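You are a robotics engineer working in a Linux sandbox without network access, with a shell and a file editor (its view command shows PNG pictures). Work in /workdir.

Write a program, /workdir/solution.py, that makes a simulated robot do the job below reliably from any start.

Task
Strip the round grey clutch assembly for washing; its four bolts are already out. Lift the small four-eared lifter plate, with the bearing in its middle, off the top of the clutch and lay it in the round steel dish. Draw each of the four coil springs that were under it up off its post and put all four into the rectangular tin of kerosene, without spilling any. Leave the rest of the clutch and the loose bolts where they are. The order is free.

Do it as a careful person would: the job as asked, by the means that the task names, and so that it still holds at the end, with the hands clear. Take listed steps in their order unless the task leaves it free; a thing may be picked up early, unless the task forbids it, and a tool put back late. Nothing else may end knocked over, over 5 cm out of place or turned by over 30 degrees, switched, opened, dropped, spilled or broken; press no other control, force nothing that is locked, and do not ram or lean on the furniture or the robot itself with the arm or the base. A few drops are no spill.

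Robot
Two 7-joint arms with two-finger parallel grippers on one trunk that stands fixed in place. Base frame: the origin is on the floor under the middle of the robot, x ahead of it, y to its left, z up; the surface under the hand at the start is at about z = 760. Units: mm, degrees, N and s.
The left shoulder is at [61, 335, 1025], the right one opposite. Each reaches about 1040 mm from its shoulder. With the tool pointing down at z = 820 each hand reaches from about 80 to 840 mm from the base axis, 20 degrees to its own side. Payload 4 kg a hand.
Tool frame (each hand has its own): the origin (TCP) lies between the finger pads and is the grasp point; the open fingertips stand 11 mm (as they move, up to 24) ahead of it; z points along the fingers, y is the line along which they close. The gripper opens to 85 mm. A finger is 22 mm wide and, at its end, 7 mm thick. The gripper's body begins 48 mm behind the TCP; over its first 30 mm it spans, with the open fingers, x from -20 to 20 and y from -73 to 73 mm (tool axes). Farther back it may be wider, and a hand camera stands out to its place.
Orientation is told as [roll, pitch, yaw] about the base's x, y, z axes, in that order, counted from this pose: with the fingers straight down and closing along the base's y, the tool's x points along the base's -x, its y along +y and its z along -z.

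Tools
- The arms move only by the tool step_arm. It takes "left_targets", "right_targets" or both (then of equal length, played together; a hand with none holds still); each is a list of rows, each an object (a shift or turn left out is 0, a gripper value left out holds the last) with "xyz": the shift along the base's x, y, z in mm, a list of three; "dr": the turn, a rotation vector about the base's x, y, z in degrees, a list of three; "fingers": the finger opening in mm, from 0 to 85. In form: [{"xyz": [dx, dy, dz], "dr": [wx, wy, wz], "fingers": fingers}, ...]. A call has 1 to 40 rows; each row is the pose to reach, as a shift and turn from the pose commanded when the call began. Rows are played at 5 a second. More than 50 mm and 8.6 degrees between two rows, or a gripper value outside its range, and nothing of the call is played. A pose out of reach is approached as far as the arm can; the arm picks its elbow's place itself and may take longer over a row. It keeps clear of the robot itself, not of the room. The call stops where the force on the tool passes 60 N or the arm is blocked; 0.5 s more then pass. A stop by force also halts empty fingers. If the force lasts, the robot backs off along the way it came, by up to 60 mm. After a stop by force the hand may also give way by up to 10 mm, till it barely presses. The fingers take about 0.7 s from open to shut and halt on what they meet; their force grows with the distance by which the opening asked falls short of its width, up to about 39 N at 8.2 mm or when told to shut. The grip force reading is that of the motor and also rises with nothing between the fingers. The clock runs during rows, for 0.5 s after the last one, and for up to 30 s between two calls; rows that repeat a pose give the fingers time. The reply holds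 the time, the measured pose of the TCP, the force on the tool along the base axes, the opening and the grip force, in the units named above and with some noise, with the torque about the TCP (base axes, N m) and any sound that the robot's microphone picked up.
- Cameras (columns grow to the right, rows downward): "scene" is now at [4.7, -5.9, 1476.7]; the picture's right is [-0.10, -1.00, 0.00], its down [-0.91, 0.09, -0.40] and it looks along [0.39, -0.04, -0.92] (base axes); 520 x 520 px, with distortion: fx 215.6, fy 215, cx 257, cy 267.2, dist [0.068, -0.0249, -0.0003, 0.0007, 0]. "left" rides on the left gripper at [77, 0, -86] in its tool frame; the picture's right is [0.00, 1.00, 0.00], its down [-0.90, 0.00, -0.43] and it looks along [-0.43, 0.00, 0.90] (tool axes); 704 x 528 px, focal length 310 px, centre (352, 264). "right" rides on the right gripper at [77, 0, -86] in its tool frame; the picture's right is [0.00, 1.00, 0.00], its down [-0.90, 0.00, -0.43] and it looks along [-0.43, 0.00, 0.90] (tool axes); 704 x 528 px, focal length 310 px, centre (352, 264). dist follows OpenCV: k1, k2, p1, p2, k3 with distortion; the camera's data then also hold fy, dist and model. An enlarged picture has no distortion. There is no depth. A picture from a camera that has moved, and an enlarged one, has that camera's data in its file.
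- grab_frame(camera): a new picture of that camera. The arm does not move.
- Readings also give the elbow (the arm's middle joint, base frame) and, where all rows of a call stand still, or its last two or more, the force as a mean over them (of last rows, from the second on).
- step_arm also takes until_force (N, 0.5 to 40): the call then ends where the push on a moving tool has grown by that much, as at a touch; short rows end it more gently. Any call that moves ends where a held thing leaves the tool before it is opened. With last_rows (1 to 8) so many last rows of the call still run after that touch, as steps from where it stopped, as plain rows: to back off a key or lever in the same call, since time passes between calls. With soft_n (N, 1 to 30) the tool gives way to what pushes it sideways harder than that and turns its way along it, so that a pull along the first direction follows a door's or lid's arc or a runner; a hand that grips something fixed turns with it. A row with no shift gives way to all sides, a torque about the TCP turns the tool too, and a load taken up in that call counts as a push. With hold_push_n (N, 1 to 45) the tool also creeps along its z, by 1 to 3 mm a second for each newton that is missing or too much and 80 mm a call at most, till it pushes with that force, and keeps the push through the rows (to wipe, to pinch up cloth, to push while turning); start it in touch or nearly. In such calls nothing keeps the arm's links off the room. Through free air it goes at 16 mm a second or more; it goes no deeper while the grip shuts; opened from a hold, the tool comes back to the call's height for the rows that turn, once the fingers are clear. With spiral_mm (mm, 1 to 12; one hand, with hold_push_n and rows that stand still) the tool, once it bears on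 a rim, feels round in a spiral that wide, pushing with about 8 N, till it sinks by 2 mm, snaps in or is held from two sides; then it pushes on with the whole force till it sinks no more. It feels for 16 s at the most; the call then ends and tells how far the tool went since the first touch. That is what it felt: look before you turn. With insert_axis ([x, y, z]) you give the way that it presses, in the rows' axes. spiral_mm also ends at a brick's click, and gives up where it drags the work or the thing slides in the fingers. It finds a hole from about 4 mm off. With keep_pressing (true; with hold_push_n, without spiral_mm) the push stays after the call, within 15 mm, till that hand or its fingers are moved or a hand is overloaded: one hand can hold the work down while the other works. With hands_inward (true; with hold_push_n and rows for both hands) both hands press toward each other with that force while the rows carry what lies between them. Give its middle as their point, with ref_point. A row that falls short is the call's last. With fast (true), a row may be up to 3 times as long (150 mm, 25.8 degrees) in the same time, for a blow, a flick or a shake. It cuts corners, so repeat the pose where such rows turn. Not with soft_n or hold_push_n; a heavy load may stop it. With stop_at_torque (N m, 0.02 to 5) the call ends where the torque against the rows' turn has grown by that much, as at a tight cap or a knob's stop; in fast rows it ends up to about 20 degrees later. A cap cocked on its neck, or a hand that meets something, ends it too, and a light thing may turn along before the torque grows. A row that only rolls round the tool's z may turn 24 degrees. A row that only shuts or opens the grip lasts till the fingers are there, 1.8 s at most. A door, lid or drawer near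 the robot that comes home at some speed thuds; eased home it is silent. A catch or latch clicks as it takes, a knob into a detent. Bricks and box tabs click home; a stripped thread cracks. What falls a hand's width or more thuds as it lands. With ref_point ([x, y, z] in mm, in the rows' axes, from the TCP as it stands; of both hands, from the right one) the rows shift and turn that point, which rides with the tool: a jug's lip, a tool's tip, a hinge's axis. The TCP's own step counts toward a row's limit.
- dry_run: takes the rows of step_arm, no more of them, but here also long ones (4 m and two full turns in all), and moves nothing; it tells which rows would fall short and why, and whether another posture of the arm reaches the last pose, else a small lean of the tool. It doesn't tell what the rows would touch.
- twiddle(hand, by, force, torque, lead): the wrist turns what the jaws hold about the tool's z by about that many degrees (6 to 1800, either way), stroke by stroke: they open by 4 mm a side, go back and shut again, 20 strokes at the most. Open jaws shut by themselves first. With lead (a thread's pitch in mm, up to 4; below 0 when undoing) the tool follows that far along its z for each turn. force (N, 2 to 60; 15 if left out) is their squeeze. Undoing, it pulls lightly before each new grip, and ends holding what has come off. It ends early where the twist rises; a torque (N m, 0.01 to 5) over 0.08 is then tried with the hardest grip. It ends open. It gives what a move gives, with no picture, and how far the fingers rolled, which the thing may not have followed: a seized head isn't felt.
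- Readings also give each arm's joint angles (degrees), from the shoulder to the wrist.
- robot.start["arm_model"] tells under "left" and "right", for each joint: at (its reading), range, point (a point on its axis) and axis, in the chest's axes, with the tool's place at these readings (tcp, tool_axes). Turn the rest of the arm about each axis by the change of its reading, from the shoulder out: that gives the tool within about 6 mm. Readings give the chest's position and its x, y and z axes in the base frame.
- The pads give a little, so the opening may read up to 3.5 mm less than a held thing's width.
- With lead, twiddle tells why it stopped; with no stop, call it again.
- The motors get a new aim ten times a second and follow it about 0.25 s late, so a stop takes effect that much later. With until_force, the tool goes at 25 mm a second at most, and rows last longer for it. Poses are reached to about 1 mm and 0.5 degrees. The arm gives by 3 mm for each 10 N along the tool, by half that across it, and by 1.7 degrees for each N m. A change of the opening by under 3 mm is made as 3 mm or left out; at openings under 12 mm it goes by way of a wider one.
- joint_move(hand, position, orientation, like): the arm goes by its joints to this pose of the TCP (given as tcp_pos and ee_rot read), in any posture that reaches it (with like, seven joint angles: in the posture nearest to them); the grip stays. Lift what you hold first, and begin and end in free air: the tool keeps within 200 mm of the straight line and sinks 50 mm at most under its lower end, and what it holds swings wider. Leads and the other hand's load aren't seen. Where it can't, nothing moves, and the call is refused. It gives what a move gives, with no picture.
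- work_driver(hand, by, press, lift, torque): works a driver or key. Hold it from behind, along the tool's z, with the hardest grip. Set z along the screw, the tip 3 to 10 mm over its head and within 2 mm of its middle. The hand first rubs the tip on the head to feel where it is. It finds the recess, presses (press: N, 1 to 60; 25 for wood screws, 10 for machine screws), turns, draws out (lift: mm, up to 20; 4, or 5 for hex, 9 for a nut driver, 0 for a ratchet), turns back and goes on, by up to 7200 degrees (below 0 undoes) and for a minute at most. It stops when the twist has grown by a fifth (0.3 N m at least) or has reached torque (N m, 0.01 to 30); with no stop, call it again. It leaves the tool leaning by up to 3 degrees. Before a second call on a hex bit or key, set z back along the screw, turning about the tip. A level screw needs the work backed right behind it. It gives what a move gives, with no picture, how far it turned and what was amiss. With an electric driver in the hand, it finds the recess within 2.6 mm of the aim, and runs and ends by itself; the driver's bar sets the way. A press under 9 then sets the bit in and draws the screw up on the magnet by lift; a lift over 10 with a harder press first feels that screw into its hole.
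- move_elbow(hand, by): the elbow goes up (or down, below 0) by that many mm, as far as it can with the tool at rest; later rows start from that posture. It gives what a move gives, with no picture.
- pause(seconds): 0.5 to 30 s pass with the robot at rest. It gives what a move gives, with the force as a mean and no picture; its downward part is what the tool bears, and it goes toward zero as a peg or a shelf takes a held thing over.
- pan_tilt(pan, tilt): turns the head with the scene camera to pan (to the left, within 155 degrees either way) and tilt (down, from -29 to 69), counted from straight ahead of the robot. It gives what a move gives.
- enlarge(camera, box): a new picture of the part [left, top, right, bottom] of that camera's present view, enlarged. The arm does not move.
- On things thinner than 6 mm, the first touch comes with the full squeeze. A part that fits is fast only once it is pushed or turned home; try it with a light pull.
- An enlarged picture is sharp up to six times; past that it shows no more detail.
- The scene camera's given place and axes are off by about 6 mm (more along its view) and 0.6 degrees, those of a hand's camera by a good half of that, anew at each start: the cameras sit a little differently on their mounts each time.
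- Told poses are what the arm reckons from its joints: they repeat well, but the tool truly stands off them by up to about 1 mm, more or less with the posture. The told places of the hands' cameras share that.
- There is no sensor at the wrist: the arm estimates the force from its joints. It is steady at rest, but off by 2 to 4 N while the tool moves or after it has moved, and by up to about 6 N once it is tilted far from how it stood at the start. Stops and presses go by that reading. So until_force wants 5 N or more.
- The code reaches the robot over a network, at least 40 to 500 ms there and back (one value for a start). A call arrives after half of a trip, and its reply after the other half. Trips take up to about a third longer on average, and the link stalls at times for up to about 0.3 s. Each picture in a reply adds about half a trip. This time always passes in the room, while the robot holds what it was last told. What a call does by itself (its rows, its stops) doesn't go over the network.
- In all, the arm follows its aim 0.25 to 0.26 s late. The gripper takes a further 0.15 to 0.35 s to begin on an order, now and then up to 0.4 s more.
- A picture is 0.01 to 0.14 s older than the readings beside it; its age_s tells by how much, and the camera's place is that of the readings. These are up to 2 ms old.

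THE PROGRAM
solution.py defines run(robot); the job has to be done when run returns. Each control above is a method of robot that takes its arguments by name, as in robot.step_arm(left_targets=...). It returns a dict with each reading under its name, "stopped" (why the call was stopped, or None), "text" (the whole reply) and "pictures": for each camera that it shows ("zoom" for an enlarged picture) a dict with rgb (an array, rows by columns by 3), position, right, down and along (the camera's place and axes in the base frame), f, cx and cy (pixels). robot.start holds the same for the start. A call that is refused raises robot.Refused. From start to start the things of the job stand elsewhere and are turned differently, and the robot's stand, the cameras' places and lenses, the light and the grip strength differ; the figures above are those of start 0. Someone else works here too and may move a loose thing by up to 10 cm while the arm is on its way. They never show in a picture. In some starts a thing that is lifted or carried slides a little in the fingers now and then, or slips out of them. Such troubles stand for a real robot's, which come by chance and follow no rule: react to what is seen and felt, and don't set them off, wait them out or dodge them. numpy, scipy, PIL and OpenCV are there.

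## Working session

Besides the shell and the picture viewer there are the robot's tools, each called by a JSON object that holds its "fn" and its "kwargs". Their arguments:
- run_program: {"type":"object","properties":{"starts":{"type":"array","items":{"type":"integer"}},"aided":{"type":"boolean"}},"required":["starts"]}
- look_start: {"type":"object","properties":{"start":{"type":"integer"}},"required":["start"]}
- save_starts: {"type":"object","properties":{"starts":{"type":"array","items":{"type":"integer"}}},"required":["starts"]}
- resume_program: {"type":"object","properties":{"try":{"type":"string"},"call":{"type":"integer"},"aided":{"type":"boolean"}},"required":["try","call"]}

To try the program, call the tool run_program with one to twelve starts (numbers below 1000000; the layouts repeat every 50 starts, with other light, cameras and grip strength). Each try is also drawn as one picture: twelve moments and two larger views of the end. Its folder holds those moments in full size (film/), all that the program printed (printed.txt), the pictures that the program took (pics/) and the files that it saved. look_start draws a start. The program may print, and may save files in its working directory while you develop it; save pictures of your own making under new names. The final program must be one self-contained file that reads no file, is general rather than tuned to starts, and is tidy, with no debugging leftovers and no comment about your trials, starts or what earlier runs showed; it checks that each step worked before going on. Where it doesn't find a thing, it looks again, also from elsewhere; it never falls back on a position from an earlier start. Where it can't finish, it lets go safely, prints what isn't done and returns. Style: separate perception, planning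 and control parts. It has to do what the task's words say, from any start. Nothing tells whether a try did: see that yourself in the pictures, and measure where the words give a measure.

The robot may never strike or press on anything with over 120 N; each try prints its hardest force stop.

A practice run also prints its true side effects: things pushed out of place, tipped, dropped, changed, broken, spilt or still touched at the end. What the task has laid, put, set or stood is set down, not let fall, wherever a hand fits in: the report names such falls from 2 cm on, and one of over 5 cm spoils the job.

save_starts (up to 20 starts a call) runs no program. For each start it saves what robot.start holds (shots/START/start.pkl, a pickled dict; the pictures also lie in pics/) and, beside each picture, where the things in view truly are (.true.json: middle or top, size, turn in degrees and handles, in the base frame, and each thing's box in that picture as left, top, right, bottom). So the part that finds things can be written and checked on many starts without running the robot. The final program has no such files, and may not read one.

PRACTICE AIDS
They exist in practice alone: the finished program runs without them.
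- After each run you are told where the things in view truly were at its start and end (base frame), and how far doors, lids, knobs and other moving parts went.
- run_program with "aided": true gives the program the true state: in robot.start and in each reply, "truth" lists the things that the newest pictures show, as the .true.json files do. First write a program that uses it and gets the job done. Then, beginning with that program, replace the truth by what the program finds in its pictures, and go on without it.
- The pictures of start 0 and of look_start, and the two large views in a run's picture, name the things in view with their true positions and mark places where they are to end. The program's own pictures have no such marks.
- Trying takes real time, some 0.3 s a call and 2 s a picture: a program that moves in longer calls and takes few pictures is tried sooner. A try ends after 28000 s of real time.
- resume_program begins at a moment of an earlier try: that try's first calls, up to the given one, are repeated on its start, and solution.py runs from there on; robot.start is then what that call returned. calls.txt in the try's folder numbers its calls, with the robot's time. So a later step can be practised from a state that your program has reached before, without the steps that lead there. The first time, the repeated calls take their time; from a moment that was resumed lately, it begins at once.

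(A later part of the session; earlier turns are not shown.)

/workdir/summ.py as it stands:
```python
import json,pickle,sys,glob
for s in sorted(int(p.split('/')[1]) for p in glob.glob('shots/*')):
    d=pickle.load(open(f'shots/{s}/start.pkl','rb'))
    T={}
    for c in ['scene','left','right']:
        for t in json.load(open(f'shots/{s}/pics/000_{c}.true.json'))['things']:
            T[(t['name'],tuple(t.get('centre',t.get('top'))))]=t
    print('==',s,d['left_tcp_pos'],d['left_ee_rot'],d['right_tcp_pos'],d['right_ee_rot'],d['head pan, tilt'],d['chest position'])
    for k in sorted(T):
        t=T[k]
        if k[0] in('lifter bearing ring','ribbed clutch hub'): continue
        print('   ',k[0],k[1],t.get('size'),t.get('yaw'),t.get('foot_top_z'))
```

View /workdir/m1.png

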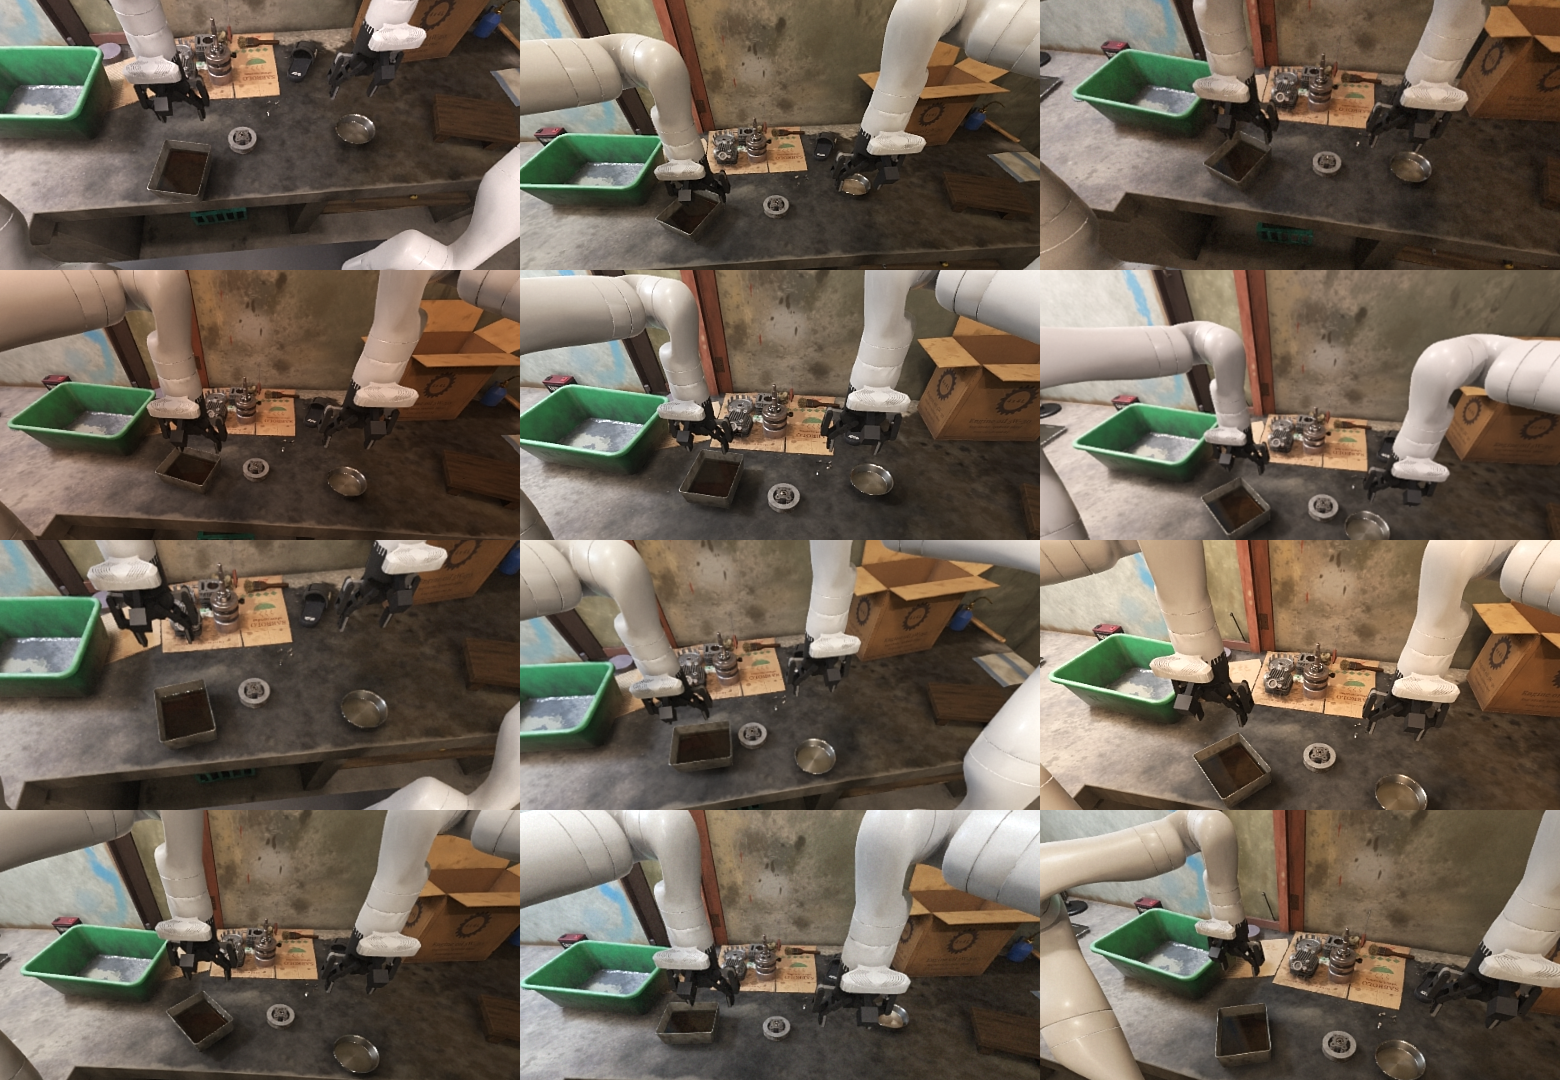

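```bash
cd /workdir; python3 summ.py | tail -45; cat > solution.py <<'E'
import numpy as np, pickle
from scipy.spatial.transform import Rotation as Rot
R0=np.diag([-1.,1,-1])
def rot_of(rpy): return Rot.from_euler('xyz',rpy,degrees=True)
class A:
    def __init__(s,robot,h):
        s.r=robot;s.h=h;s.p=np.array(robot.start[h+'_tcp_pos']);s.R=rot_of(robot.start[h+'_ee_rot'])
    def go(s,p,rpy=(0,0,0),f=None,**k):
        p=np.array(p,float);R=rot_of(rpy)
        d=p-s.p;w=(R*s.R.inv()).as_rotvec(degrees=True)
        n=int(max(1,np.ceil(np.linalg.norm(d)/40),np.ceil(np.linalg.norm(w)/8)))
        rows=[dict(xyz=(d*i/n).tolist(),dr=(w*i/n).tolist()) for i in range(1,n+1)]
        if f is not None:
            for r in rows:r['fingers']=f
        o=s.r.step_arm(**{s.h+'_targets':rows},**k)
        s.p=p;s.R=R
        print(o['text']);print(list(o['pictures']))
        return o
def run(robot):
    print(robot.start['truth'])
    a=A(robot,'right')
    c=np.array([600,0,800.])
    a.go([464,-200,1000])
    a.go(c+[77,0,100])
    robot.grab_frame(camera='right')
    a.go(c+[20,0,50])
    o=robot.grab_frame(camera='right')
    o=robot.enlarge(camera='right',box=[232,120,472,360])
    print({k:v for k,v in o['pictures']['zoom'].items() if k!='rgb'})
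    a.go(c+[-50,0,50],(0,-25,0))
    o=robot.grab_frame(camera='right')
    a.go(c+[-20,0,70],(0,25,0))
    o=robot.grab_frame(camera='right')
    a.go([596,-445,900])
    o=robot.grab_frame(camera='right')
    b=A(robot,'left')
    b.go([475,219,950])
    o=robot.grab_frame(camera='left')
    o=robot.enlarge(camera='scene',box=[200,160,290,250])
    print(o['text'])
E
```

```text
    steel parts dish (753.0, -372.0, 781.0) [150.0, 146.0, 42.0] 49.0 [760.0, 802.0]
    worn clutch spring (632.0, -69.0, 785.0) [18.0, 16.0, 28.0] -90.0 [771.0, 799.0]
    worn clutch spring (632.0, -32.0, 785.0) [18.0, 16.0, 28.0] -90.0 [771.0, 799.0]
    worn clutch spring (668.0, -69.0, 785.0) [18.0, 16.0, 28.0] -90.0 [771.0, 799.0]
    worn clutch spring (668.0, -32.0, 785.0) [18.0, 16.0, 28.0] -90.0 [771.0, 799.0]
== 16 [467.2, 277.2, 1058.6] [0.0, 0.1, 0.0] [422.0, -182.6, 1101.8] [0.0, 0.0, -0.1] [3.6, 60.8] [0.1, -0.2, 1024.8]
    clutch lifter plate (600.0, 49.0, 804.0) [54.0, 55.0, 8.0] -90.0 [800.0, 808.0]
    clutch pressure plate (600.0, 50.0, 780.0) [111.0, 111.0, 40.0] -90.0 [760.0, 800.0]
    kerosene wash tin (535.0, 323.0, 797.0) [210.0, 170.0, 75.0] -75.0 [760.0, 835.0]
    parts dish (682.0, -378.0, 774.0) [94.0, 94.0] 100.0 None
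    worn clutch spring (582.0, 31.0, 785.0) [18.0, 16.0, 28.0] -90.0 [771.0, 799.0]
    worn clutch spring (582.0, 68.0, 785.0) [18.0, 16.0, 28.0] -90.0 [771.0, 799.0]
    worn clutch spring (618.0, 31.0, 785.0) [18.0, 16.0, 28.0] -90.0 [771.0, 799.0]
    worn clutch spring (618.0, 68.0, 785.0) [18.0, 16.0, 28.0] -90.0 [771.0, 799.0]
== 17 [433.5, 153.9, 1119.7] [0.0, 0.0, 0.0] [439.9, -134.8, 1079.2] [0.1, -0.1, 0.0] [8.8, 55.6] [0.1, 0.2, 1024.7]
    clutch bolt (740.0, -119.0, 771.0) [13.0, 13.0, 22.0] -90.0 [760.0, 782.0]
    clutch lifter plate (600.0, -1.0, 804.0) [54.0, 55.0, 8.0] -90.0 [800.0, 808.0]
    clutch pressure plate (600.0, 0.0, 780.0) [111.0, 111.0, 40.0] -90.0 [760.0, 800.0]
    kerosene wash tin (520.0, 357.0, 797.0) [210.0, 170.0, 75.0] 156.0 [760.0, 835.0]
    parts dish (555.0, -336.0, 774.0) [94.0, 94.0] 83.0 None
    steel parts dish (555.0, -336.0, 781.0) [150.0, 146.0, 42.0] 83.0 [760.0, 802.0]
    worn clutch spring (582.0, -19.0, 785.0) [18.0, 16.0, 28.0] -90.0 [771.0, 799.0]
    worn clutch spring (582.0, 18.0, 785.0) [18.0, 16.0, 28.0] -90.0 [771.0, 799.0]
    worn clutch spring (618.0, -19.0, 785.0) [18.0, 16.0, 28.0] -90.0 [771.0, 799.0]
    worn clutch spring (618.0, 18.0, 785.0) [18.0, 16.0, 28.0] -90.0 [771.0, 799.0]
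== 18 [450.2, 93.9, 1077.5] [0.0, 0.1, -0.1] [407.3, -213.5, 1127.8] [0.1, 0.0, 0.0] [-4.3, 46.6] [-0.0, 0.0, 1024.6]
    clutch lifter plate (600.0, -51.0, 804.0) [54.0, 55.0, 8.0] -90.0 [800.0, 808.0]
    clutch pressure plate (600.0, -50.0, 780.0) [111.0, 111.0, 40.0] -90.0 [760.0, 800.0]
    kerosene wash tin (512.0, 280.0, 797.0) [210.0, 170.0, 75.0] -179.0 [760.0, 835.0]
    parts dish (486.0, -468.0, 774.0) [94.0, 94.0] 23.0 None
    steel parts dish (486.0, -468.0, 781.0) [150.0, 146.0, 42.0] 23.0 [760.0, 802.0]
    worn clutch spring (582.0, -69.0, 785.0) [18.0, 16.0, 28.0] -90.0 [771.0, 799.0]
    worn clutch spring (582.0, -32.0, 785.0) [18.0, 16.0, 28.0] -90.0 [771.0, 799.0]
    worn clutch spring (618.0, -69.0, 785.0) [18.0, 16.0, 28.0] -90.0 [771.0, 799.0]
    worn clutch spring (618.0, -32.0, 785.0) [18.0, 16.0, 28.0] -90.0 [771.0, 799.0]
== 19 [428.0, 168.8, 1082.9] [0.0, 0.0, 0.0] [432.2, -156.4, 1146.7] [0.0, 0.0, 0.0] [13.4, 50.0] [-0.1, 0.1, 1024.8]
    clutch lifter plate (650.0, -1.0, 804.0) [54.0, 55.0, 8.0] -90.0 [800.0, 808.0]
    clutch pressure plate (650.0, 0.0, 780.0) [111.0, 111.0, 40.0] -90.0 [760.0, 800.0]
    kerosene wash tin (573.0, 276.0, 797.0) [210.0, 170.0, 75.0] -48.0 [760.0, 835.0]
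    parts dish (477.0, -94.0, 774.0) [94.0, 94.0] -119.0 None
    steel parts dish (477.0, -94.0, 781.0) [150.0, 146.0, 42.0] -119.0 [760.0, 802.0]
    worn clutch spring (632.0, -19.0, 785.0) [18.0, 16.0, 28.0] -90.0 [771.0, 799.0]
    worn clutch spring (632.0, 18.0, 785.0) [18.0, 16.0, 28.0] -90.0 [771.0, 799.0]
    worn clutch spring (668.0, -19.0, 785.0) [18.0, 16.0, 28.0] -90.0 [771.0, 799.0]
    worn clutch spring (668.0, 18.0, 785.0) [18.0, 16.0, 28.0] -90.0 [771.0, 799.0]
```

{"fn": "run_program", "kwargs": {"starts": [0], "aided": true}}

```text
start 0: the program ran to its end; ended at 15 s after 15 calls; force stops 0; side effects: none; picture: runs/002_start0/film.png
truly, at the start (base frame, mm): clutch lifter plate middle [600.0, -1.0, 804.0], turned -90.0 degrees; parts dish top [596.0, -445.0, 774.0], turned 0.0 degrees; worn clutch spring middle [618.0, -19.0, 785.0], turned -90.0 degrees; kerosene wash tin middle [455.0, 219.0, 797.0], turned -12.0 degrees; worn clutch spring middle [618.0, 18.0, 785.0], turned -90.0 degrees; worn clutch spring middle [582.0, 18.0, 785.0], turned -90.0 degrees; worn clutch spring middle [582.0, -19.0, 785.0], turned -90.0 degrees; lifter bearing ring middle [600.0, 0.0, 804.0], turned to 0.0 degrees (shut 0.0, open 360.0); ribbed clutch hub middle [600.0, 0.0, 778.0], turned -90.0 degrees; clutch pressure plate middle [600.0, 0.0, 780.0], turned -90.0 degrees; steel parts dish middle [596.0, -445.0, 781.0], turned 0.0 degrees; clutch bolt middle [740.0, -119.0, 771.0], turned -90.0 degrees
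truly, at the end (base frame, mm): clutch lifter plate middle [600.0, -1.0, 804.0], turned -90.0 degrees; parts dish top [596.0, -445.0, 774.0], turned 0.0 degrees; worn clutch spring middle [618.0, -19.0, 785.0], turned -90.0 degrees; kerosene wash tin middle [455.0, 219.0, 797.0], turned -12.0 degrees; worn clutch spring middle [618.0, 18.0, 785.0], turned -90.0 degrees; worn clutch spring middle [582.0, 18.0, 785.0], turned -90.0 degrees; worn clutch spring middle [582.0, -19.0, 785.0], turned -90.0 degrees; steel parts dish middle [596.0, -445.0, 781.0], turned 0.0 degrees; lifter bearing ring middle [600.0, 0.0, 804.0], turned to 0.0 degrees (shut 0.0, open 360.0); ribbed clutch hub middle [600.0, 0.0, 778.0], turned -90.0 degrees; clutch pressure plate middle [600.0, 0.0, 780.0], turned -90.0 degrees; clutch bolt middle [778.0, -164.0, 765.0], turned -5.0 degrees; clutch bolt middle [803.0, -164.0, 765.0], turned 57.0 degrees; clutch bolt middle [740.0, -119.0, 771.0], turned -90.0 degrees; clutch bolt middle [806.0, -123.0, 765.0], turned 35.0 degrees; low wooden stool middle [581.0, -880.0, 797.0], turned -107.0 degrees
truly, parts that move: lifter bearing ring turns from 0 (shut) to 360 (open) degrees: 0 at the start, 0 to 0 on the way, 0 at the end; main bearing ring turns from 0 (shut) to 360 (open) degrees: 0 at the start, 0 to 0 on the way, 0 at the end; connecting rod turns from 0 (shut) to 360 (open) degrees: 0 at the start, 0 to 0 on the way, 0 at the end; lower bearing ring turns from 0 (shut) to 360 (open) degrees: 0 at the start, 0 to 0 on the way, 0 at the end
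: [0.1, 0.0, 1024.9]
chest axes: [[1.0, 0.0, 0.0], [0.0, 1.0, 0.0], [0.0, 0.0, 1.0]]
head pan, tilt: [-5.6, 66.6]
[]
clock: 9.7
left_tcp_pos: [437.8, 141.0, 1062.9]
left_ee_rot: [0.0, 0.0, 0.0]
left_wrist_force: [0.0, -0.6, -0.7]
left_ft_torque: [-0.12, 0.07, -0.09]
left_opening: 85.1
left_finger_force: 0.1
left_joint angles: [5.4, 18.1, -29.4, 84.1, 8.9, 80.1, 145.0]
left_elbow: [188.0, 323.9, 1426.0]
right_tcp_pos: [578.5, 0.3, 868.8]
right_ee_rot: [0.1, 23.7, 0.3]
right_wrist_force: [-1.2, 1.4, -0.8]
right_ft_torque: [-0.21, -0.29, 0.13]
right_opening: 85.1
right_finger_force: 0.0
right_joint angles: [25.8, 79.5, -51.5, 4.9, 37.9, 117.7, 146.6]
right_elbow: [434.9, -156.9, 1106.0]
right joints allow a turn about the tool's z of: [320.0, -30.0]
chest position: [0.2, 0.0, 1024.9]
chest axes: [[1.0, 0.0, 0.0], [0.0, 1.0, 0.0], [0.0, 0.0, 1.0]]
head pan, tilt: [-5.6, 66.6]
[]
clock: 13.2
left_tcp_pos: [437.7, 141.1, 1063.0]
left_ee_rot: [0.0, 0.0, 0.0]
left_wrist_force: [0.0, -0.5, -0.9]
left_ft_torque: [0.14, -0.07, -0.18]
left_opening: 85.1
left_finger_force: 0.0
left_joint angles: [5.4, 18.1, -29.4, 84.1, 8.9, 80.1, 145.0]
left_elbow: [188.0, 323.9, 1426.0]
right_tcp_pos: [595.6, -444.4, 899.2]
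right_ee_rot: [0.3, -1.3, 0.0]
right_wrist_force: [-0.1, 1.5, -0.2]
right_ft_torque: [-0.24, -0.07, 0.04]
right_opening: 85.1
right_finger_force: 0.2
right_joint angles: [-41.0, 52.4, -59.6, 77.6, 45.2, 73.6, 160.3]
right_elbow: [303.1, -553.1, 1286.1]
right joints allow a turn about the tool's z of: [360.0, -20.0]
chest position: [0.2, 0.1, 1024.9]
chest axes: [[1.0, -0.0001, 0.0], [0.0001, 1.0, -0.0001], [0.0, 0.0001, 1.0]]
head pan, tilt: [-5.6, 66.6]
[]
clock: 14.8
left_tcp_pos: [475.0, 219.2, 949.8]
left_ee_rot: [-0.1, 0.1, -0.1]
left_wrist_force: [-0.3, -1.9, -0.4]
left_ft_torque: [0.39, 0.14, 0.05]
left_opening: 85.1
left_finger_force: 0.0
left_joint angles: [-4.0, 24.4, -26.5, 97.1, 12.0, 61.4, 153.9]
left_elbow: [231.0, 347.8, 1408.9]
right_tcp_pos: [595.3, -444.9, 899.1]
right_ee_rot: [0.1, -1.2, -0.1]
right_wrist_force: [0.2, 1.2, -0.3]
right_ft_torque: [-0.19, 0.03, 0.03]
right_opening: 85.1
right_finger_force: 0.1
right_joint angles: [-40.9, 52.3, -59.5, 77.6, 45.3, 73.7, 160.1]
right_elbow: [303.0, -552.0, 1286.0]
left joints allow a turn about the tool's z of: [70.0, -360.0]
chest position: [0.2, 0.0, 1024.9]
chest axes: [[1.0, 0.0, 0.0], [0.0, 1.0, 0.0], [0.0, 0.0, 1.0]]
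head pan, tilt: [-5.6, 66.6]
[]
5.80 times; it has an f, cx and cy of its own
```

```bash
cd /workdir; ls -R runs/002_start0 | head -60; cat runs/002_start0/calls.txt; head -c 7000 runs/002_start0/printed.txt
```

```text
runs/002_start0:
calls.txt
film
film.png
pics
printed.txt
solution.py

runs/002_start0/film:
00_0s.png
01_0s.png
02_5s.png
03_5s.png
04_5s.png
05_5s.png
06_13s.png
07_13s.png
08_13s.png
09_13s.png
10_15s.png
11_15s.png

runs/002_start0/pics:
000_left.json
000_left.png
000_right.json
000_right.png
000_scene.json
000_scene.png
003_right.json
003_right.png
006_right.json
006_right.png
007_zoom.json
007_zoom.png
009_right.json
009_right.png
011_right.json
011_right.png
014_right.json
014_right.png
016_left.json
016_left.png
017_zoom.json
017_zoom.png
1 1.2 s step_arm
2 3.6 s step_arm
3 3.7 s grab_frame
4 5.1 s step_arm
5 5.2 s grab_frame
6 5.4 s enlarge
7 7.0 s step_arm
8 7.1 s grab_frame
9 9.7 s step_arm
10 9.8 s grab_frame
11 13.2 s step_arm
12 13.3 s grab_frame
13 14.8 s step_arm
14 14.9 s grab_frame
15 15.1 s enlarge
[{'name': 'clutch lifter plate', 'centre': [600.0, -1.0, 804.0], 'size': [54.0, 55.0, 8.0], 'yaw': -90.0, 'tilt': 0, 'foot_top_z': [800.0, 808.0]}, {'name': 'parts dish', 'top': [596.0, -445.0, 774.0], 'size': [94.0, 94.0], 'yaw': 0.0}, {'name': 'worn clutch spring', 'centre': [618.0, -19.0, 785.0], 'size': [18.0, 16.0, 28.0], 'yaw': -90.0, 'tilt': 0, 'foot_top_z': [771.0, 799.0]}, {'name': 'kerosene wash tin', 'centre': [455.0, 219.0, 797.0], 'size': [210.0, 170.0, 75.0], 'yaw': -12.0, 'tilt': 0, 'foot_top_z': [760.0, 835.0]}, {'name': 'worn clutch spring', 'centre': [618.0, 18.0, 785.0], 'size': [18.0, 16.0, 28.0], 'yaw': -90.0, 'tilt': 0, 'foot_top_z': [771.0, 799.0]}, {'name': 'worn clutch spring', 'centre': [582.0, 18.0, 785.0], 'size':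 [18.0, 16.0, 28.0], 'yaw': -90.0, 'tilt': 0, 'foot_top_z': [771.0, 799.0]}, {'name': 'worn clutch spring', 'centre': [582.0, -19.0, 785.0], 'size': [18.0, 16.0, 28.0], 'yaw': -90.0, 'tilt': 0, 'foot_top_z': [771.0, 799.0]}, {'name': 'lifter bearing ring', 'centre': [600.0, 0.0, 804.0], 'moves': 'turns', 'axis': [0.0, 0.0, 1.0], 'pivot': [600.0, 0.0, 800.0], 'now': 0.0, 'shut_open': [0.0, 360.0]}, {'name': 'ribbed clutch hub', 'centre': [600.0, 0.0, 778.0], 'size': [112.0, 112.0, 26.0], 'yaw': -90.0, 'tilt': 0, 'foot_top_z': [765.0, 791.0]}, {'name': 'clutch pressure plate', 'centre': [600.0, 0.0, 780.0], 'size': [111.0, 111.0, 40.0], 'yaw': -90.0, 'tilt': 0, 'foot_top_z': [760.0, 800.0]}, {'name': 'steel parts dish', 'centre': [596.0, -445.0, 781.0], 'size': [150.0, 146.0, 42.0], 'yaw': 0.0, 'tilt': 0, 'foot_top_z': [760.0, 802.0]}, {'name': 'clutch bolt', 'centre': [740.0, -119.0, 771.0], 'size': [13.0, 13.0, 22.0], 'yaw': -90.0, 'tilt': 0, 'foot_top_z': [760.0, 782.0]}]
clock: 1.2
left_tcp_pos: [437.8, 141.0, 1062.9]
left_ee_rot: [0.0, 0.0, 0.0]
left_wrist_force: [-0.3, -0.2, -0.6]
left_ft_torque: [0.01, 0.05, -0.11]
left_opening: 85.1
left_finger_force: 0.0
left_joint angles: [5.4, 18.1, -29.4, 84.1, 8.9, 80.1, 145.0]
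left_elbow: [188.0, 323.9, 1426.0]
right_tcp_pos: [464.1, -199.1, 999.6]
right_ee_rot: [-0.2, 0.1, 0.0]
right_wrist_force: [0.7, -0.4, 1.2]
right_ft_torque: [0.04, 0.06, 0.11]
right_opening: 85.1
right_finger_force: 0.0
right_joint angles: [-24.7, 35.2, -70.7, 91.5, 33.9, 78.0, 129.8]
right_elbow: [272.0, -437.8, 1372.0]
right joints allow a turn about the tool's z of: [340.0, -70.0]
chest position: [0.3, 0.0, 1024.9]
chest axes: [[1.0, 0.0, -0.0001], [0.0, 1.0, 0.0], [0.0001, 0.0, 1.0]]
head pan, tilt: [-5.6, 66.6]
[]
clock: 3.6
left_tcp_pos: [437.7, 141.0, 1062.9]
left_ee_rot: [0.0, 0.0, 0.0]
left_wrist_force: [-0.3, -0.3, -0.5]
left_ft_torque: [-0.01, 0.1, -0.08]
left_opening: 85.1
left_finger_force: 0.0
left_joint angles: [5.4, 18.1, -29.4, 84.1, 9.0, 80.1, 144.9]
left_elbow: [188.0, 323.9, 1426.0]
right_tcp_pos: [677.1, 0.4, 899.8]
right_ee_rot: [0.0, 0.1, -0.1]
right_wrist_force: [0.2, 0.2, 0.9]
right_ft_torque: [-0.05, -0.07, 0.07]
right_opening: 85.1
right_finger_force: 0.0
right_joint angles: [22.0, 70.8, -50.9, 18.9, 47.6, 96.8, 143.3]
right_elbow: [429.9, -189.1, 1168.2]
right joints allow a turn about the tool's z of: [320.0, -30.0]
chest position: [0.2, 0.0, 1024.9]
chest axes: [[1.0, 0.0, 0.0], [0.0, 1.0, 0.0], [0.0, 0.0, 1.0]]
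head pan, tilt: [-5.6, 66.6]
[]
clock: 5.1
left_tcp_pos: [437.7, 140.9, 1063.0]
left_ee_rot: [0.0, 0.0, 0.0]
left_wrist_force: [-0.4, -0.2, -0.4]
left_ft_torque: [-0.01, 0.11, -0.09]
left_opening: 85.1
left_finger_force: 0.1
left_joint angles: [5.4, 18.1, -29.4, 84.1, 8.9, 80.1, 145.0]
left_elbow: [188.0, 323.9, 1426.0]
right_tcp_pos: [619.5, -0.6, 849.8]
right_ee_rot: [0.0, -0.1, -0.1]
right_wrist_force: [-1.0, 0.7, -0.2]
right_ft_torque: [-0.18, -0.2, 0.17]
right_opening: 85.1
right_finger_force: 0.0
right_joint angles: [13.3, 65.7, -53.9, 50.6, 48.2, 81.1, 127.4]
right_elbow: [433.0, -249.9, 1203.0]
right joints allow a turn about the tool's z of: [330.0, -50.0]
chest position: [0.2, 0.0, 1024.9]
chest axes: [[1.0, 0.0, 0.0], [0.0, 1.0, 0.0], [0.0, 0.0, 1.0]]
head pan, tilt: [-5.6, 66.6]
[]
{'position': array([ 5.433e+02, -9.000e-01,  9.355e+02]), 'right': array([ 4.e-04,  1.e+00, -6.e-04]), 'down': array([ 9.027e-01, -1.000e-04,  4.303e-01]), 'along': array([ 4.303e-01, -7.000e-04, -9.027e-01]), 'f': 682.7, 'cx': 352.0, 'cy': 316.8, 'age_s': 0.041}
clock: 7.0
left_tcp_pos: [437.7, 141.0, 1062.9]
left_ee_rot: [0.0, 0.0, 0.0]
left_wrist_force: [-0.4, -0.7, -0.5]
left_ft_torque: [0.05, 0.02, -0.19]
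left_opening: 85.1
left_finger_force: 0.0
left_joint angles: [5.4, 18.1, -29.4, 84.1, 8.9, 80.1, 145.0]
left_elbow: [188.0, 323.9, 1426.0]
right_tcp_pos: [550.0, 0.3, 850.3]
right_ee_rot: [0.1, -25.3, 0.1]
right_wrist_force: [1.3, 0.5, 1.0]
right_ft_torque: [0.01, 0.22, 0.02]
right_opening: 85.1
right_finger_force: 0.0
right_joint angles: [18.5, 46.1, -39.8, 95.0, 68.2, 48.9, 86.9]
right_elbow: [347.0, -241.0, 1320.0]
right joints allow a turn about the tool's z of: [360.0, -90.0]
chest position: [0.1, 0.0, 1024.9]
chest axes: [[1.0, 0.0, 0.0], [0.0, 1.0, 0.0], [0.0, 0.0, 1.0]]
head pan, tilt: [-5.6, 66.6]
[]
clock: 9.7
left_tcp_pos: [437.8, 141.0, 1062.9]
left_ee_rot: [0.0, 0.0, 0.0]
left_wrist_force: [0.0, -0.6, -0.7]
left_ft_torque: [-0.12, 0.07, -0.09]
left_opening: 85.1
left_finger_force: 0.1
left_joint angles: [5.4, 18.1, -29.4, 84.1, 8.9, 80.1, 145.0]
left_elbow: [188.0, 323.9, 1426.0]
right_tcp_pos: [578.5, 0.3, 868.8]
right_ee_rot: [0.1, 23.7, 0.3]
right_wrist_force: [-1.2, 1.4, -0.8]
right_ft_torque: [-0.21, -0.29, 0.13]
right_opening: 85.1
right_finger_force: 0.0
right_joint angles: [25.8, 79.5, -51.5, 4.9, 37.9, 117.7, 146.6]
right_elbow: [434.9, -156.9, 1106.0]
right joints allow a turn about the tool's z of: [320.0, -30.0]
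chest position: [0.2, 0.0, 1024.9]
chest axes: [[1.0, 0.0, 0.0], [0.0, 1.0, 0.0], [0.0, 0.0, 1.0]]
head pan, tilt: [-5.6, 66.6]
[]
clock: 13.2
left_tcp_pos: [437.7, 141.1, 1063.0]
left_ee_rot: [0.0, 0.0, 0.0]
left_wrist_force: [0.0, -0.5, -0.9]
left_ft_torque: [0.14, -0.07, -0.18]
left_opening: 85.1
left_finger_force: 0.0
left_joint angles: [5.4, 18.1, -29.4, 84.1, 8.9, 80.1, 145.0]
left_elbow: [188.0, 323.9, 1426.0]
right_tcp_pos: [595.6, -444.4, 899.2]
right_ee_rot: [0.3, -1.3, 0.0]
right_wrist_force: [-0.1, 1.5, -0.2]
right_ft_torque: [-0.24, -0.07, 0.04]
right_opening: 85.1
right_finger_force: 0.2
right_joint angles: [-41.0, 52.4, -59.6, 77.6, 45.2, 73.6, 160.3]
right_elbow: [303.1, -553.1, 1286.1]
right joints allow a turn about the tool's z of: [360.0, -20.0]
chest position: [0.2, 0.1, 1024.9]
chest axes: [[1.0, -0.0001, 0.0], [0.0001, 1.0, -0.0001], [0.0, 0.0001, 1.0]]
head pan, tilt: [-5.6, 66.6]
[]
clock: 14.8
left_tcp_pos: [475.0, 219.2, 949.8]
left_ee_rot: [-0.1, 0.1, -0.1]
left_wrist_force: [-0.3, -1.9, -0.4]
left_ft_torque: [0.39, 0.14, 0.05]
left_opening: 85.1
left_finger_force: 0.0
left_joint angles: [-4.0, 24.4, -26.5, 97.1, 12.0, 61.4, 153.9]
left_elbow: [231.0, 347.8, 1408.9]
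right_tcp_pos: [595.3, -444.9, 899.1]
right_ee_rot: [0.1
```

View /workdir/runs/002_start0/film.png

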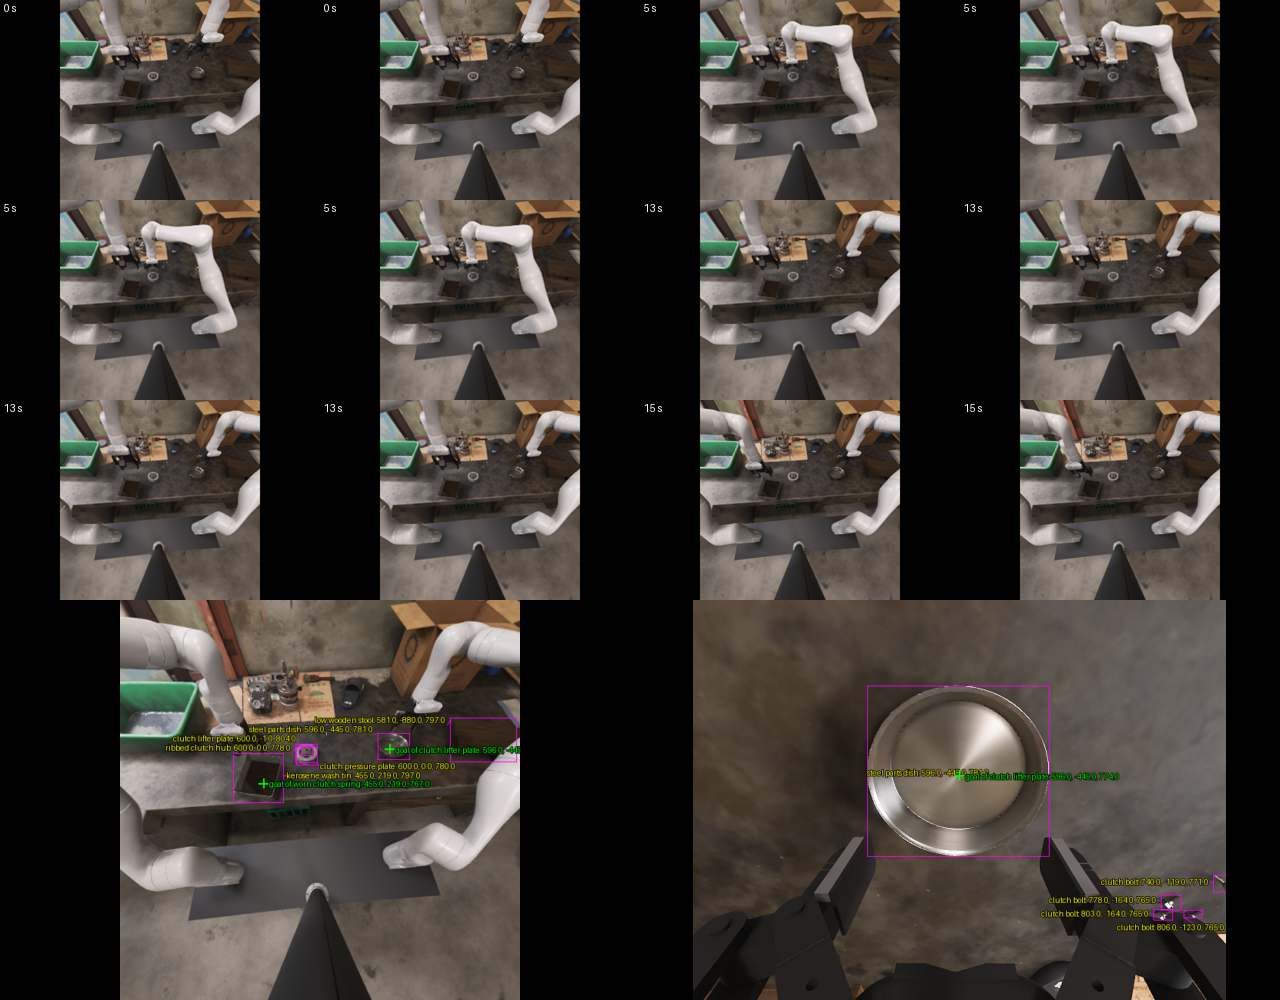

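View /workdir/runs/002_start0/pics/007_zoom.png

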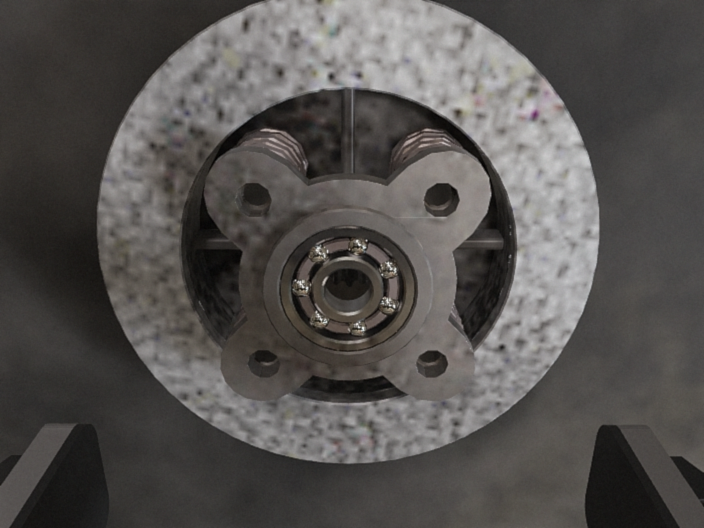

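View /workdir/runs/002_start0/pics/003_right.png

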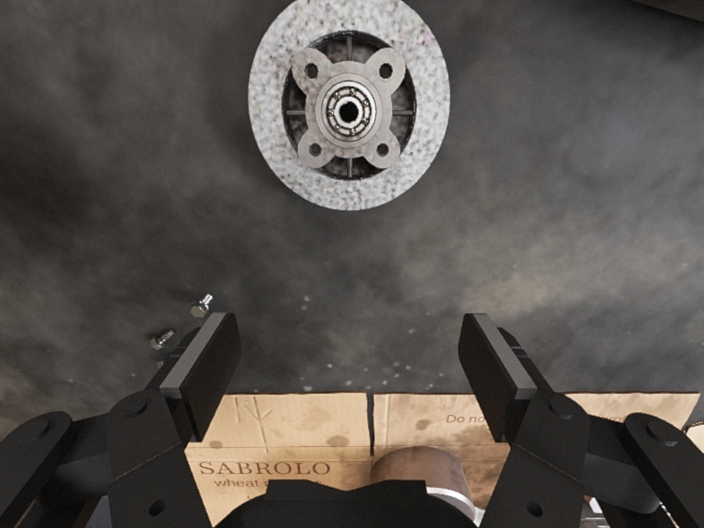

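View /workdir/runs/002_start0/pics/009_right.png

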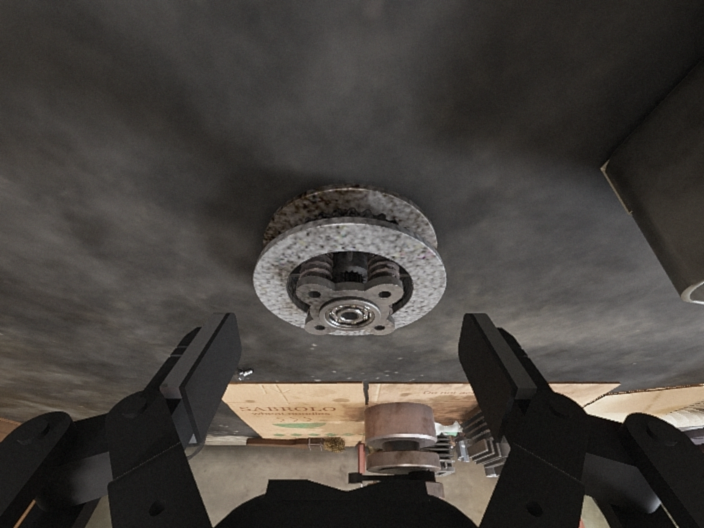

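View /workdir/runs/002_start0/pics/016_left.png

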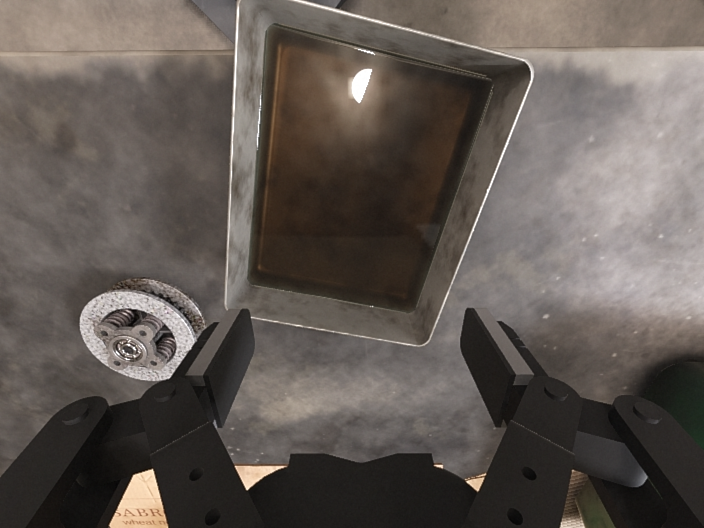

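View /workdir/runs/002_start0/pics/017_zoom.png

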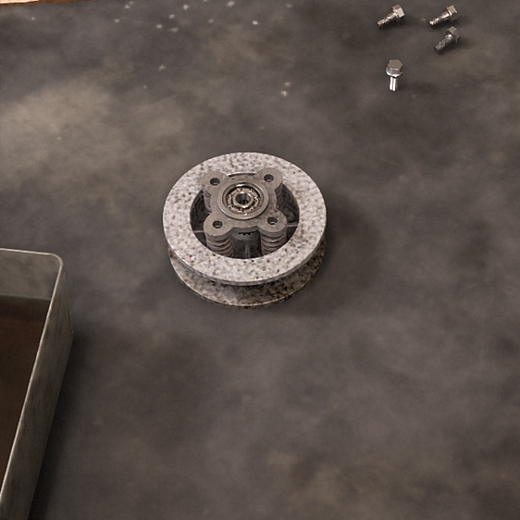

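```bash
cd /workdir; cat > base.py <<'E'
import numpy as np, pickle
from scipy.spatial.transform import Rotation as Rot
def rot_of(rpy): return Rot.from_euler('xyz',rpy,degrees=True)
class A:
    def __init__(s,robot,h):
        s.r=robot;s.h=h;s.take(robot.start)
    def take(s,o):
        h=s.h
        s.p=np.array(o[h+'_tcp_pos']);s.R=rot_of(o[h+'_ee_rot']);s.w=o[h+'_opening'];s.o=o
    def show(s,tag=''):
        o=s.o;h=s.h
        print(tag,o['clock'],o[h+'_tcp_pos'],o[h+'_ee_rot'],'F',o[h+'_wrist_force'],'w',o[h+'_opening'],o[h+'_finger_force'],o['stopped'],[l for l in o['text'].split('\n') if not l.startswith(('left','right','clock','chest','head'))])
    def go(s,p,rpy=(0,0,0),f=None,step=40,hold=0,**k):
        p=np.array(p,float);R=rot_of(rpy)
        d=p-s.p;w=(R*s.R.inv()).as_rotvec(degrees=True)
        n=int(min(40-hold,max(1,np.ceil(np.linalg.norm(d)/step),np.ceil(np.linalg.norm(w)/8))))
        rows=[dict(xyz=(d*min(i,n)/n).tolist(),dr=(w*min(i,n)/n).tolist()) for i in range(1,n+1+hold)]
        if f is not None:
            for r in rows:r['fingers']=f
        o=s.r.step_arm(**{s.h+'_targets':rows},**k)
        s.take(o);s.show('go')
        return o
    def grip(s,f,n=2):
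        o=s.r.step_arm(**{s.h+'_targets':[dict(fingers=f)]*n});s.take(o);s.show('grip');return o
    def snap(s,box=None):
        if box is None: return s.r.grab_frame(camera=s.h)
        return s.r.enlarge(camera=s.h,box=box)
def things(o,name): return [t for t in o['truth'] if t['name']==name]
E
cat base.py > solution.py; cat >> solution.py <<'E'
def run(robot):
    a=A(robot,'right')
    a.go([480,-200,850])
    for w in (85,60,46,30,17,0):
        a.grip(w)
        a.go([480,-200,792])
        a.snap()
        a.go([480,-200,760],step=1.5,until_force=6)
        a.take(robot.pause(seconds=0.5));a.show('pause')
        a.go(a.p+[0,0,1]);
        a.go(a.p+[0,0,1]);
        a.go([480,-200,800])
    a.go([500,-100,900],f=62)
    a.go([600,-0.5,860]);a.go([600,-0.5,860])
    a.snap()
    a.go([600,-0.5,822.],step=10);a.go([600,-0.5,821.5])
    a.snap()
    a.grip(0)
    a.snap()
    a.go([600,-0.5,850],step=5)
    a.snap()
    a.go([596,-445,880])
    a.snap()
    a.go([596,-445,810])
    a.go([596,-445,770],step=2,until_force=6)
    a.snap()
    a.grip(60)
    a.go([596,-445,900])
    o=a.snap()
    print(o['truth'])
    b=A(robot,'left')
    b.go([640,0,860],f=85)
    b.snap([202,50,502,350])
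    b.go([600,0,850],f=85)
    b.snap([202,150,502,450])
    b.go([600,0,850],(0,0,45))
    b.snap([202,150,502,450])
    b.go([600,0,850],(0,0,-45))
    b.snap([202,150,502,450])
    s=np.array([581.6,18.4,0])
    b.go(s+[0,0,850],(0,0,45),f=32)
    b.go(s+[0,0,830],(0,0,45))
    b.snap()
    b.go(s+[0,0,805],(0,0,45),step=1.5,until_force=6)
    b.go(b.p+[0,0,2],(0,0,45))
    b.snap()
    b.grip(0)
    b.snap()
    b.go(b.p+[0,0,40],(0,0,45),step=4)
    b.snap()
    b.go(b.p+[0,0,50],(0,0,45))
    b.go([455,219,910],(0,0,0))
    b.snap()
    b.go([455,219,830],(0,0,0))
    b.go([455,219,790],(0,0,0),step=1.5,until_force=5)
    b.snap()
    b.grip(35)
    b.go([455,219,910],(0,0,0))
    o=b.snap()
    print(o['truth'])
E
```

```text
(no output)
```

{"fn": "run_program", "kwargs": {"starts": [0], "aided": true}}

```text
start 0: the program ran to its end; ended at 112 s after 95 calls; force stops 0; side effects: lifter is still touched; picture: runs/003_start0/film.png
truly, at the start (base frame, mm): clutch lifter plate middle [600.0, -1.0, 804.0], turned -90.0 degrees; parts dish top [596.0, -445.0, 774.0], turned 0.0 degrees; worn clutch spring middle [618.0, -19.0, 785.0], turned -90.0 degrees; kerosene wash tin middle [455.0, 219.0, 797.0], turned -12.0 degrees; worn clutch spring middle [618.0, 18.0, 785.0], turned -90.0 degrees; worn clutch spring middle [582.0, 18.0, 785.0], turned -90.0 degrees; worn clutch spring middle [582.0, -19.0, 785.0], turned -90.0 degrees; lifter bearing ring middle [600.0, 0.0, 804.0], turned to 0.0 degrees (shut 0.0, open 360.0); ribbed clutch hub middle [600.0, 0.0, 778.0], turned -90.0 degrees; clutch pressure plate middle [600.0, 0.0, 780.0], turned -90.0 degrees; steel parts dish middle [596.0, -445.0, 781.0], turned 0.0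 degrees; clutch bolt middle [740.0, -119.0, 771.0], turned -90.0 degrees
truly, at the end (base frame, mm): clutch lifter plate middle [596.0, -436.0, 884.0], turned -90.0 degrees; parts dish top [596.0, -445.0, 774.0], turned 0.0 degrees; worn clutch spring middle [618.0, -19.0, 785.0], turned -90.0 degrees; kerosene wash tin middle [455.0, 219.0, 797.0], turned -12.0 degrees; worn clutch spring middle [618.0, 18.0, 785.0], turned -90.0 degrees; worn clutch spring middle [454.0, 218.0, 778.0], turned -120.0 degrees; worn clutch spring middle [582.0, -19.0, 785.0], turned -90.0 degrees; lifter bearing ring middle [596.0, -435.0, 884.0], turned to -0.0 degrees (shut 0.0, open 360.0); steel parts dish middle [596.0, -445.0, 781.0], turned 0.0 degrees; ribbed clutch hub middle [600.0, 0.0, 778.0], turned -90.0 degrees; clutch pressure plate middle [600.0, 0.0, 780.0], turned -90.0 degrees; clutch bolt middle [778.0, -164.0, 765.0], turned -5.0 degrees; clutch bolt middle [803.0, -164.0, 765.0], turned 57.0 degrees; clutch bolt middle [740.0, -119.0, 771.0], turned -90.0 degrees; clutch bolt middle [806.0, -123.0, 765.0], turned 35.0 degrees; low wooden stool middle [581.0, -880.0, 797.0], turned -107.0 degrees
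truly, parts that move: lifter bearing ring turns from 0 (shut) to 360 (open) degrees: 0 at the start, 0 to 0 on the way, -0 at the end; main bearing ring turns from 0 (shut) to 360 (open) degrees: 0 at the start, 0 to 0 on the way, 0 at the end; connecting rod turns from 0 (shut) to 360 (open) degrees: 0 at the start, 0 to 0 on the way, 0 at the end
 111.0 [455.3, 218.4, 809.4] [0.0, -0.2, 0.1] F [-0.4, -0.1, 0.0] w 34.9 0.0 None []
go 112.2 [454.9, 218.9, 910.5] [0.0, -0.1, 0.1] F [-0.7, -1.8, 0.1] w 34.9 0.1 None []
[{'name': 'clutch lifter plate', 'centre': [596.0, -436.0, 884.0], 'size': [54.0, 55.0, 8.0], 'yaw': -90.0, 'tilt': 1, 'foot_top_z': [880.0, 889.0]}, {'name': 'parts dish', 'top': [596.0, -445.0, 774.0], 'size': [94.0, 94.0], 'yaw': 0.0}, {'name': 'worn clutch spring', 'centre': [618.0, -19.0, 785.0], 'size': [18.0, 16.0, 28.0], 'yaw': -90.0, 'tilt': 0, 'foot_top_z': [771.0, 799.0]}, {'name': 'kerosene wash tin', 'centre': [455.0, 219.0, 797.0], 'size': [210.0, 170.0, 75.0], 'yaw': -12.0, 'tilt': 0, 'foot_top_z': [760.0, 835.0]}, {'name': 'worn clutch spring', 'centre': [618.0, 18.0, 785.0], 'size': [18.0, 16.0, 28.0], 'yaw': -90.0, 'tilt': 0, 'foot_top_z': [771.0, 799.0]}, {'name': 'worn clutch spring', 'centre': [454.0, 218.0, 778.0], 'size': [18.0, 16.0, 28.0], 'yaw': -120.0, 'tilt': 0, 'foot_top_z': [764.0, 792.0]}, {'name': 'worn clutch spring', 'centre': [582.0, -19.0, 785.0], 'size': [18.0, 16.0, 28.0], 'yaw': -90.0, 'tilt': 0, 'foot_top_z': [771.0, 799.0]}, {'name': 'lifter bearing ring', 'centre': [596.0, -435.0, 884.0], 'moves': 'turns', 'axis': [0.0, -0.03, 1.0], 'pivot': [596.0, -435.0, 880.0], 'now': -0.0, 'shut_open': [0.0, 360.0]}, {'name': 'steel parts dish', 'centre': [596.0, -445.0, 781.0], 'size': [150.0, 146.0, 42.0], 'yaw': 0.0, 'tilt':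 0, 'foot_top_z': [760.0, 802.0]}, {'name': 'ribbed clutch hub', 'centre': [600.0, 0.0, 778.0], 'size': [112.0, 112.0, 26.0], 'yaw': -90.0, 'tilt': 0, 'foot_top_z': [765.0, 791.0]}, {'name': 'clutch pressure plate', 'centre': [600.0, 0.0, 780.0], 'size': [111.0, 111.0, 40.0], 'yaw': -90.0, 'tilt': 0, 'foot_top_z': [760.0, 800.0]}, {'name': 'clutch bolt', 'centre': [778.0, -164.0, 765.0], 'size': [13.0, 13.0, 22.0], 'yaw': -5.0, 'tilt': 77, 'foot_top_z': [755.0, 775.0]}, {'name': 'clutch bolt', 'centre': [803.0, -164.0, 765.0], 'size': [13.0, 13.0, 22.0], 'yaw': 57.0, 'tilt': 77, 'foot_top_z': [755.0, 775.0]}, {'name': 'clutch bolt', 'centre': [740.0, -119.0, 771.0], 'size': [13.0, 13.0, 22.0], 'yaw': -90.0, 'tilt': 0, 'foot_top_z': [760.0, 782.0]}, {'name': 'clutch bolt', 'centre': [806.0, -123.0, 765.0], 'size': [13.0, 13.0, 22.0], 'yaw': 35.0, 'tilt': 77, 'foot_top_z': [754.0, 777.0]}, {'name': 'low wooden stool', 'centre': [581.0, -880.0, 797.0], 'size': [270.0, 190.0, 74.0], 'yaw': -107.0, 'tilt': 0, 'foot_top_z': [760.0, 834.0]}]
```

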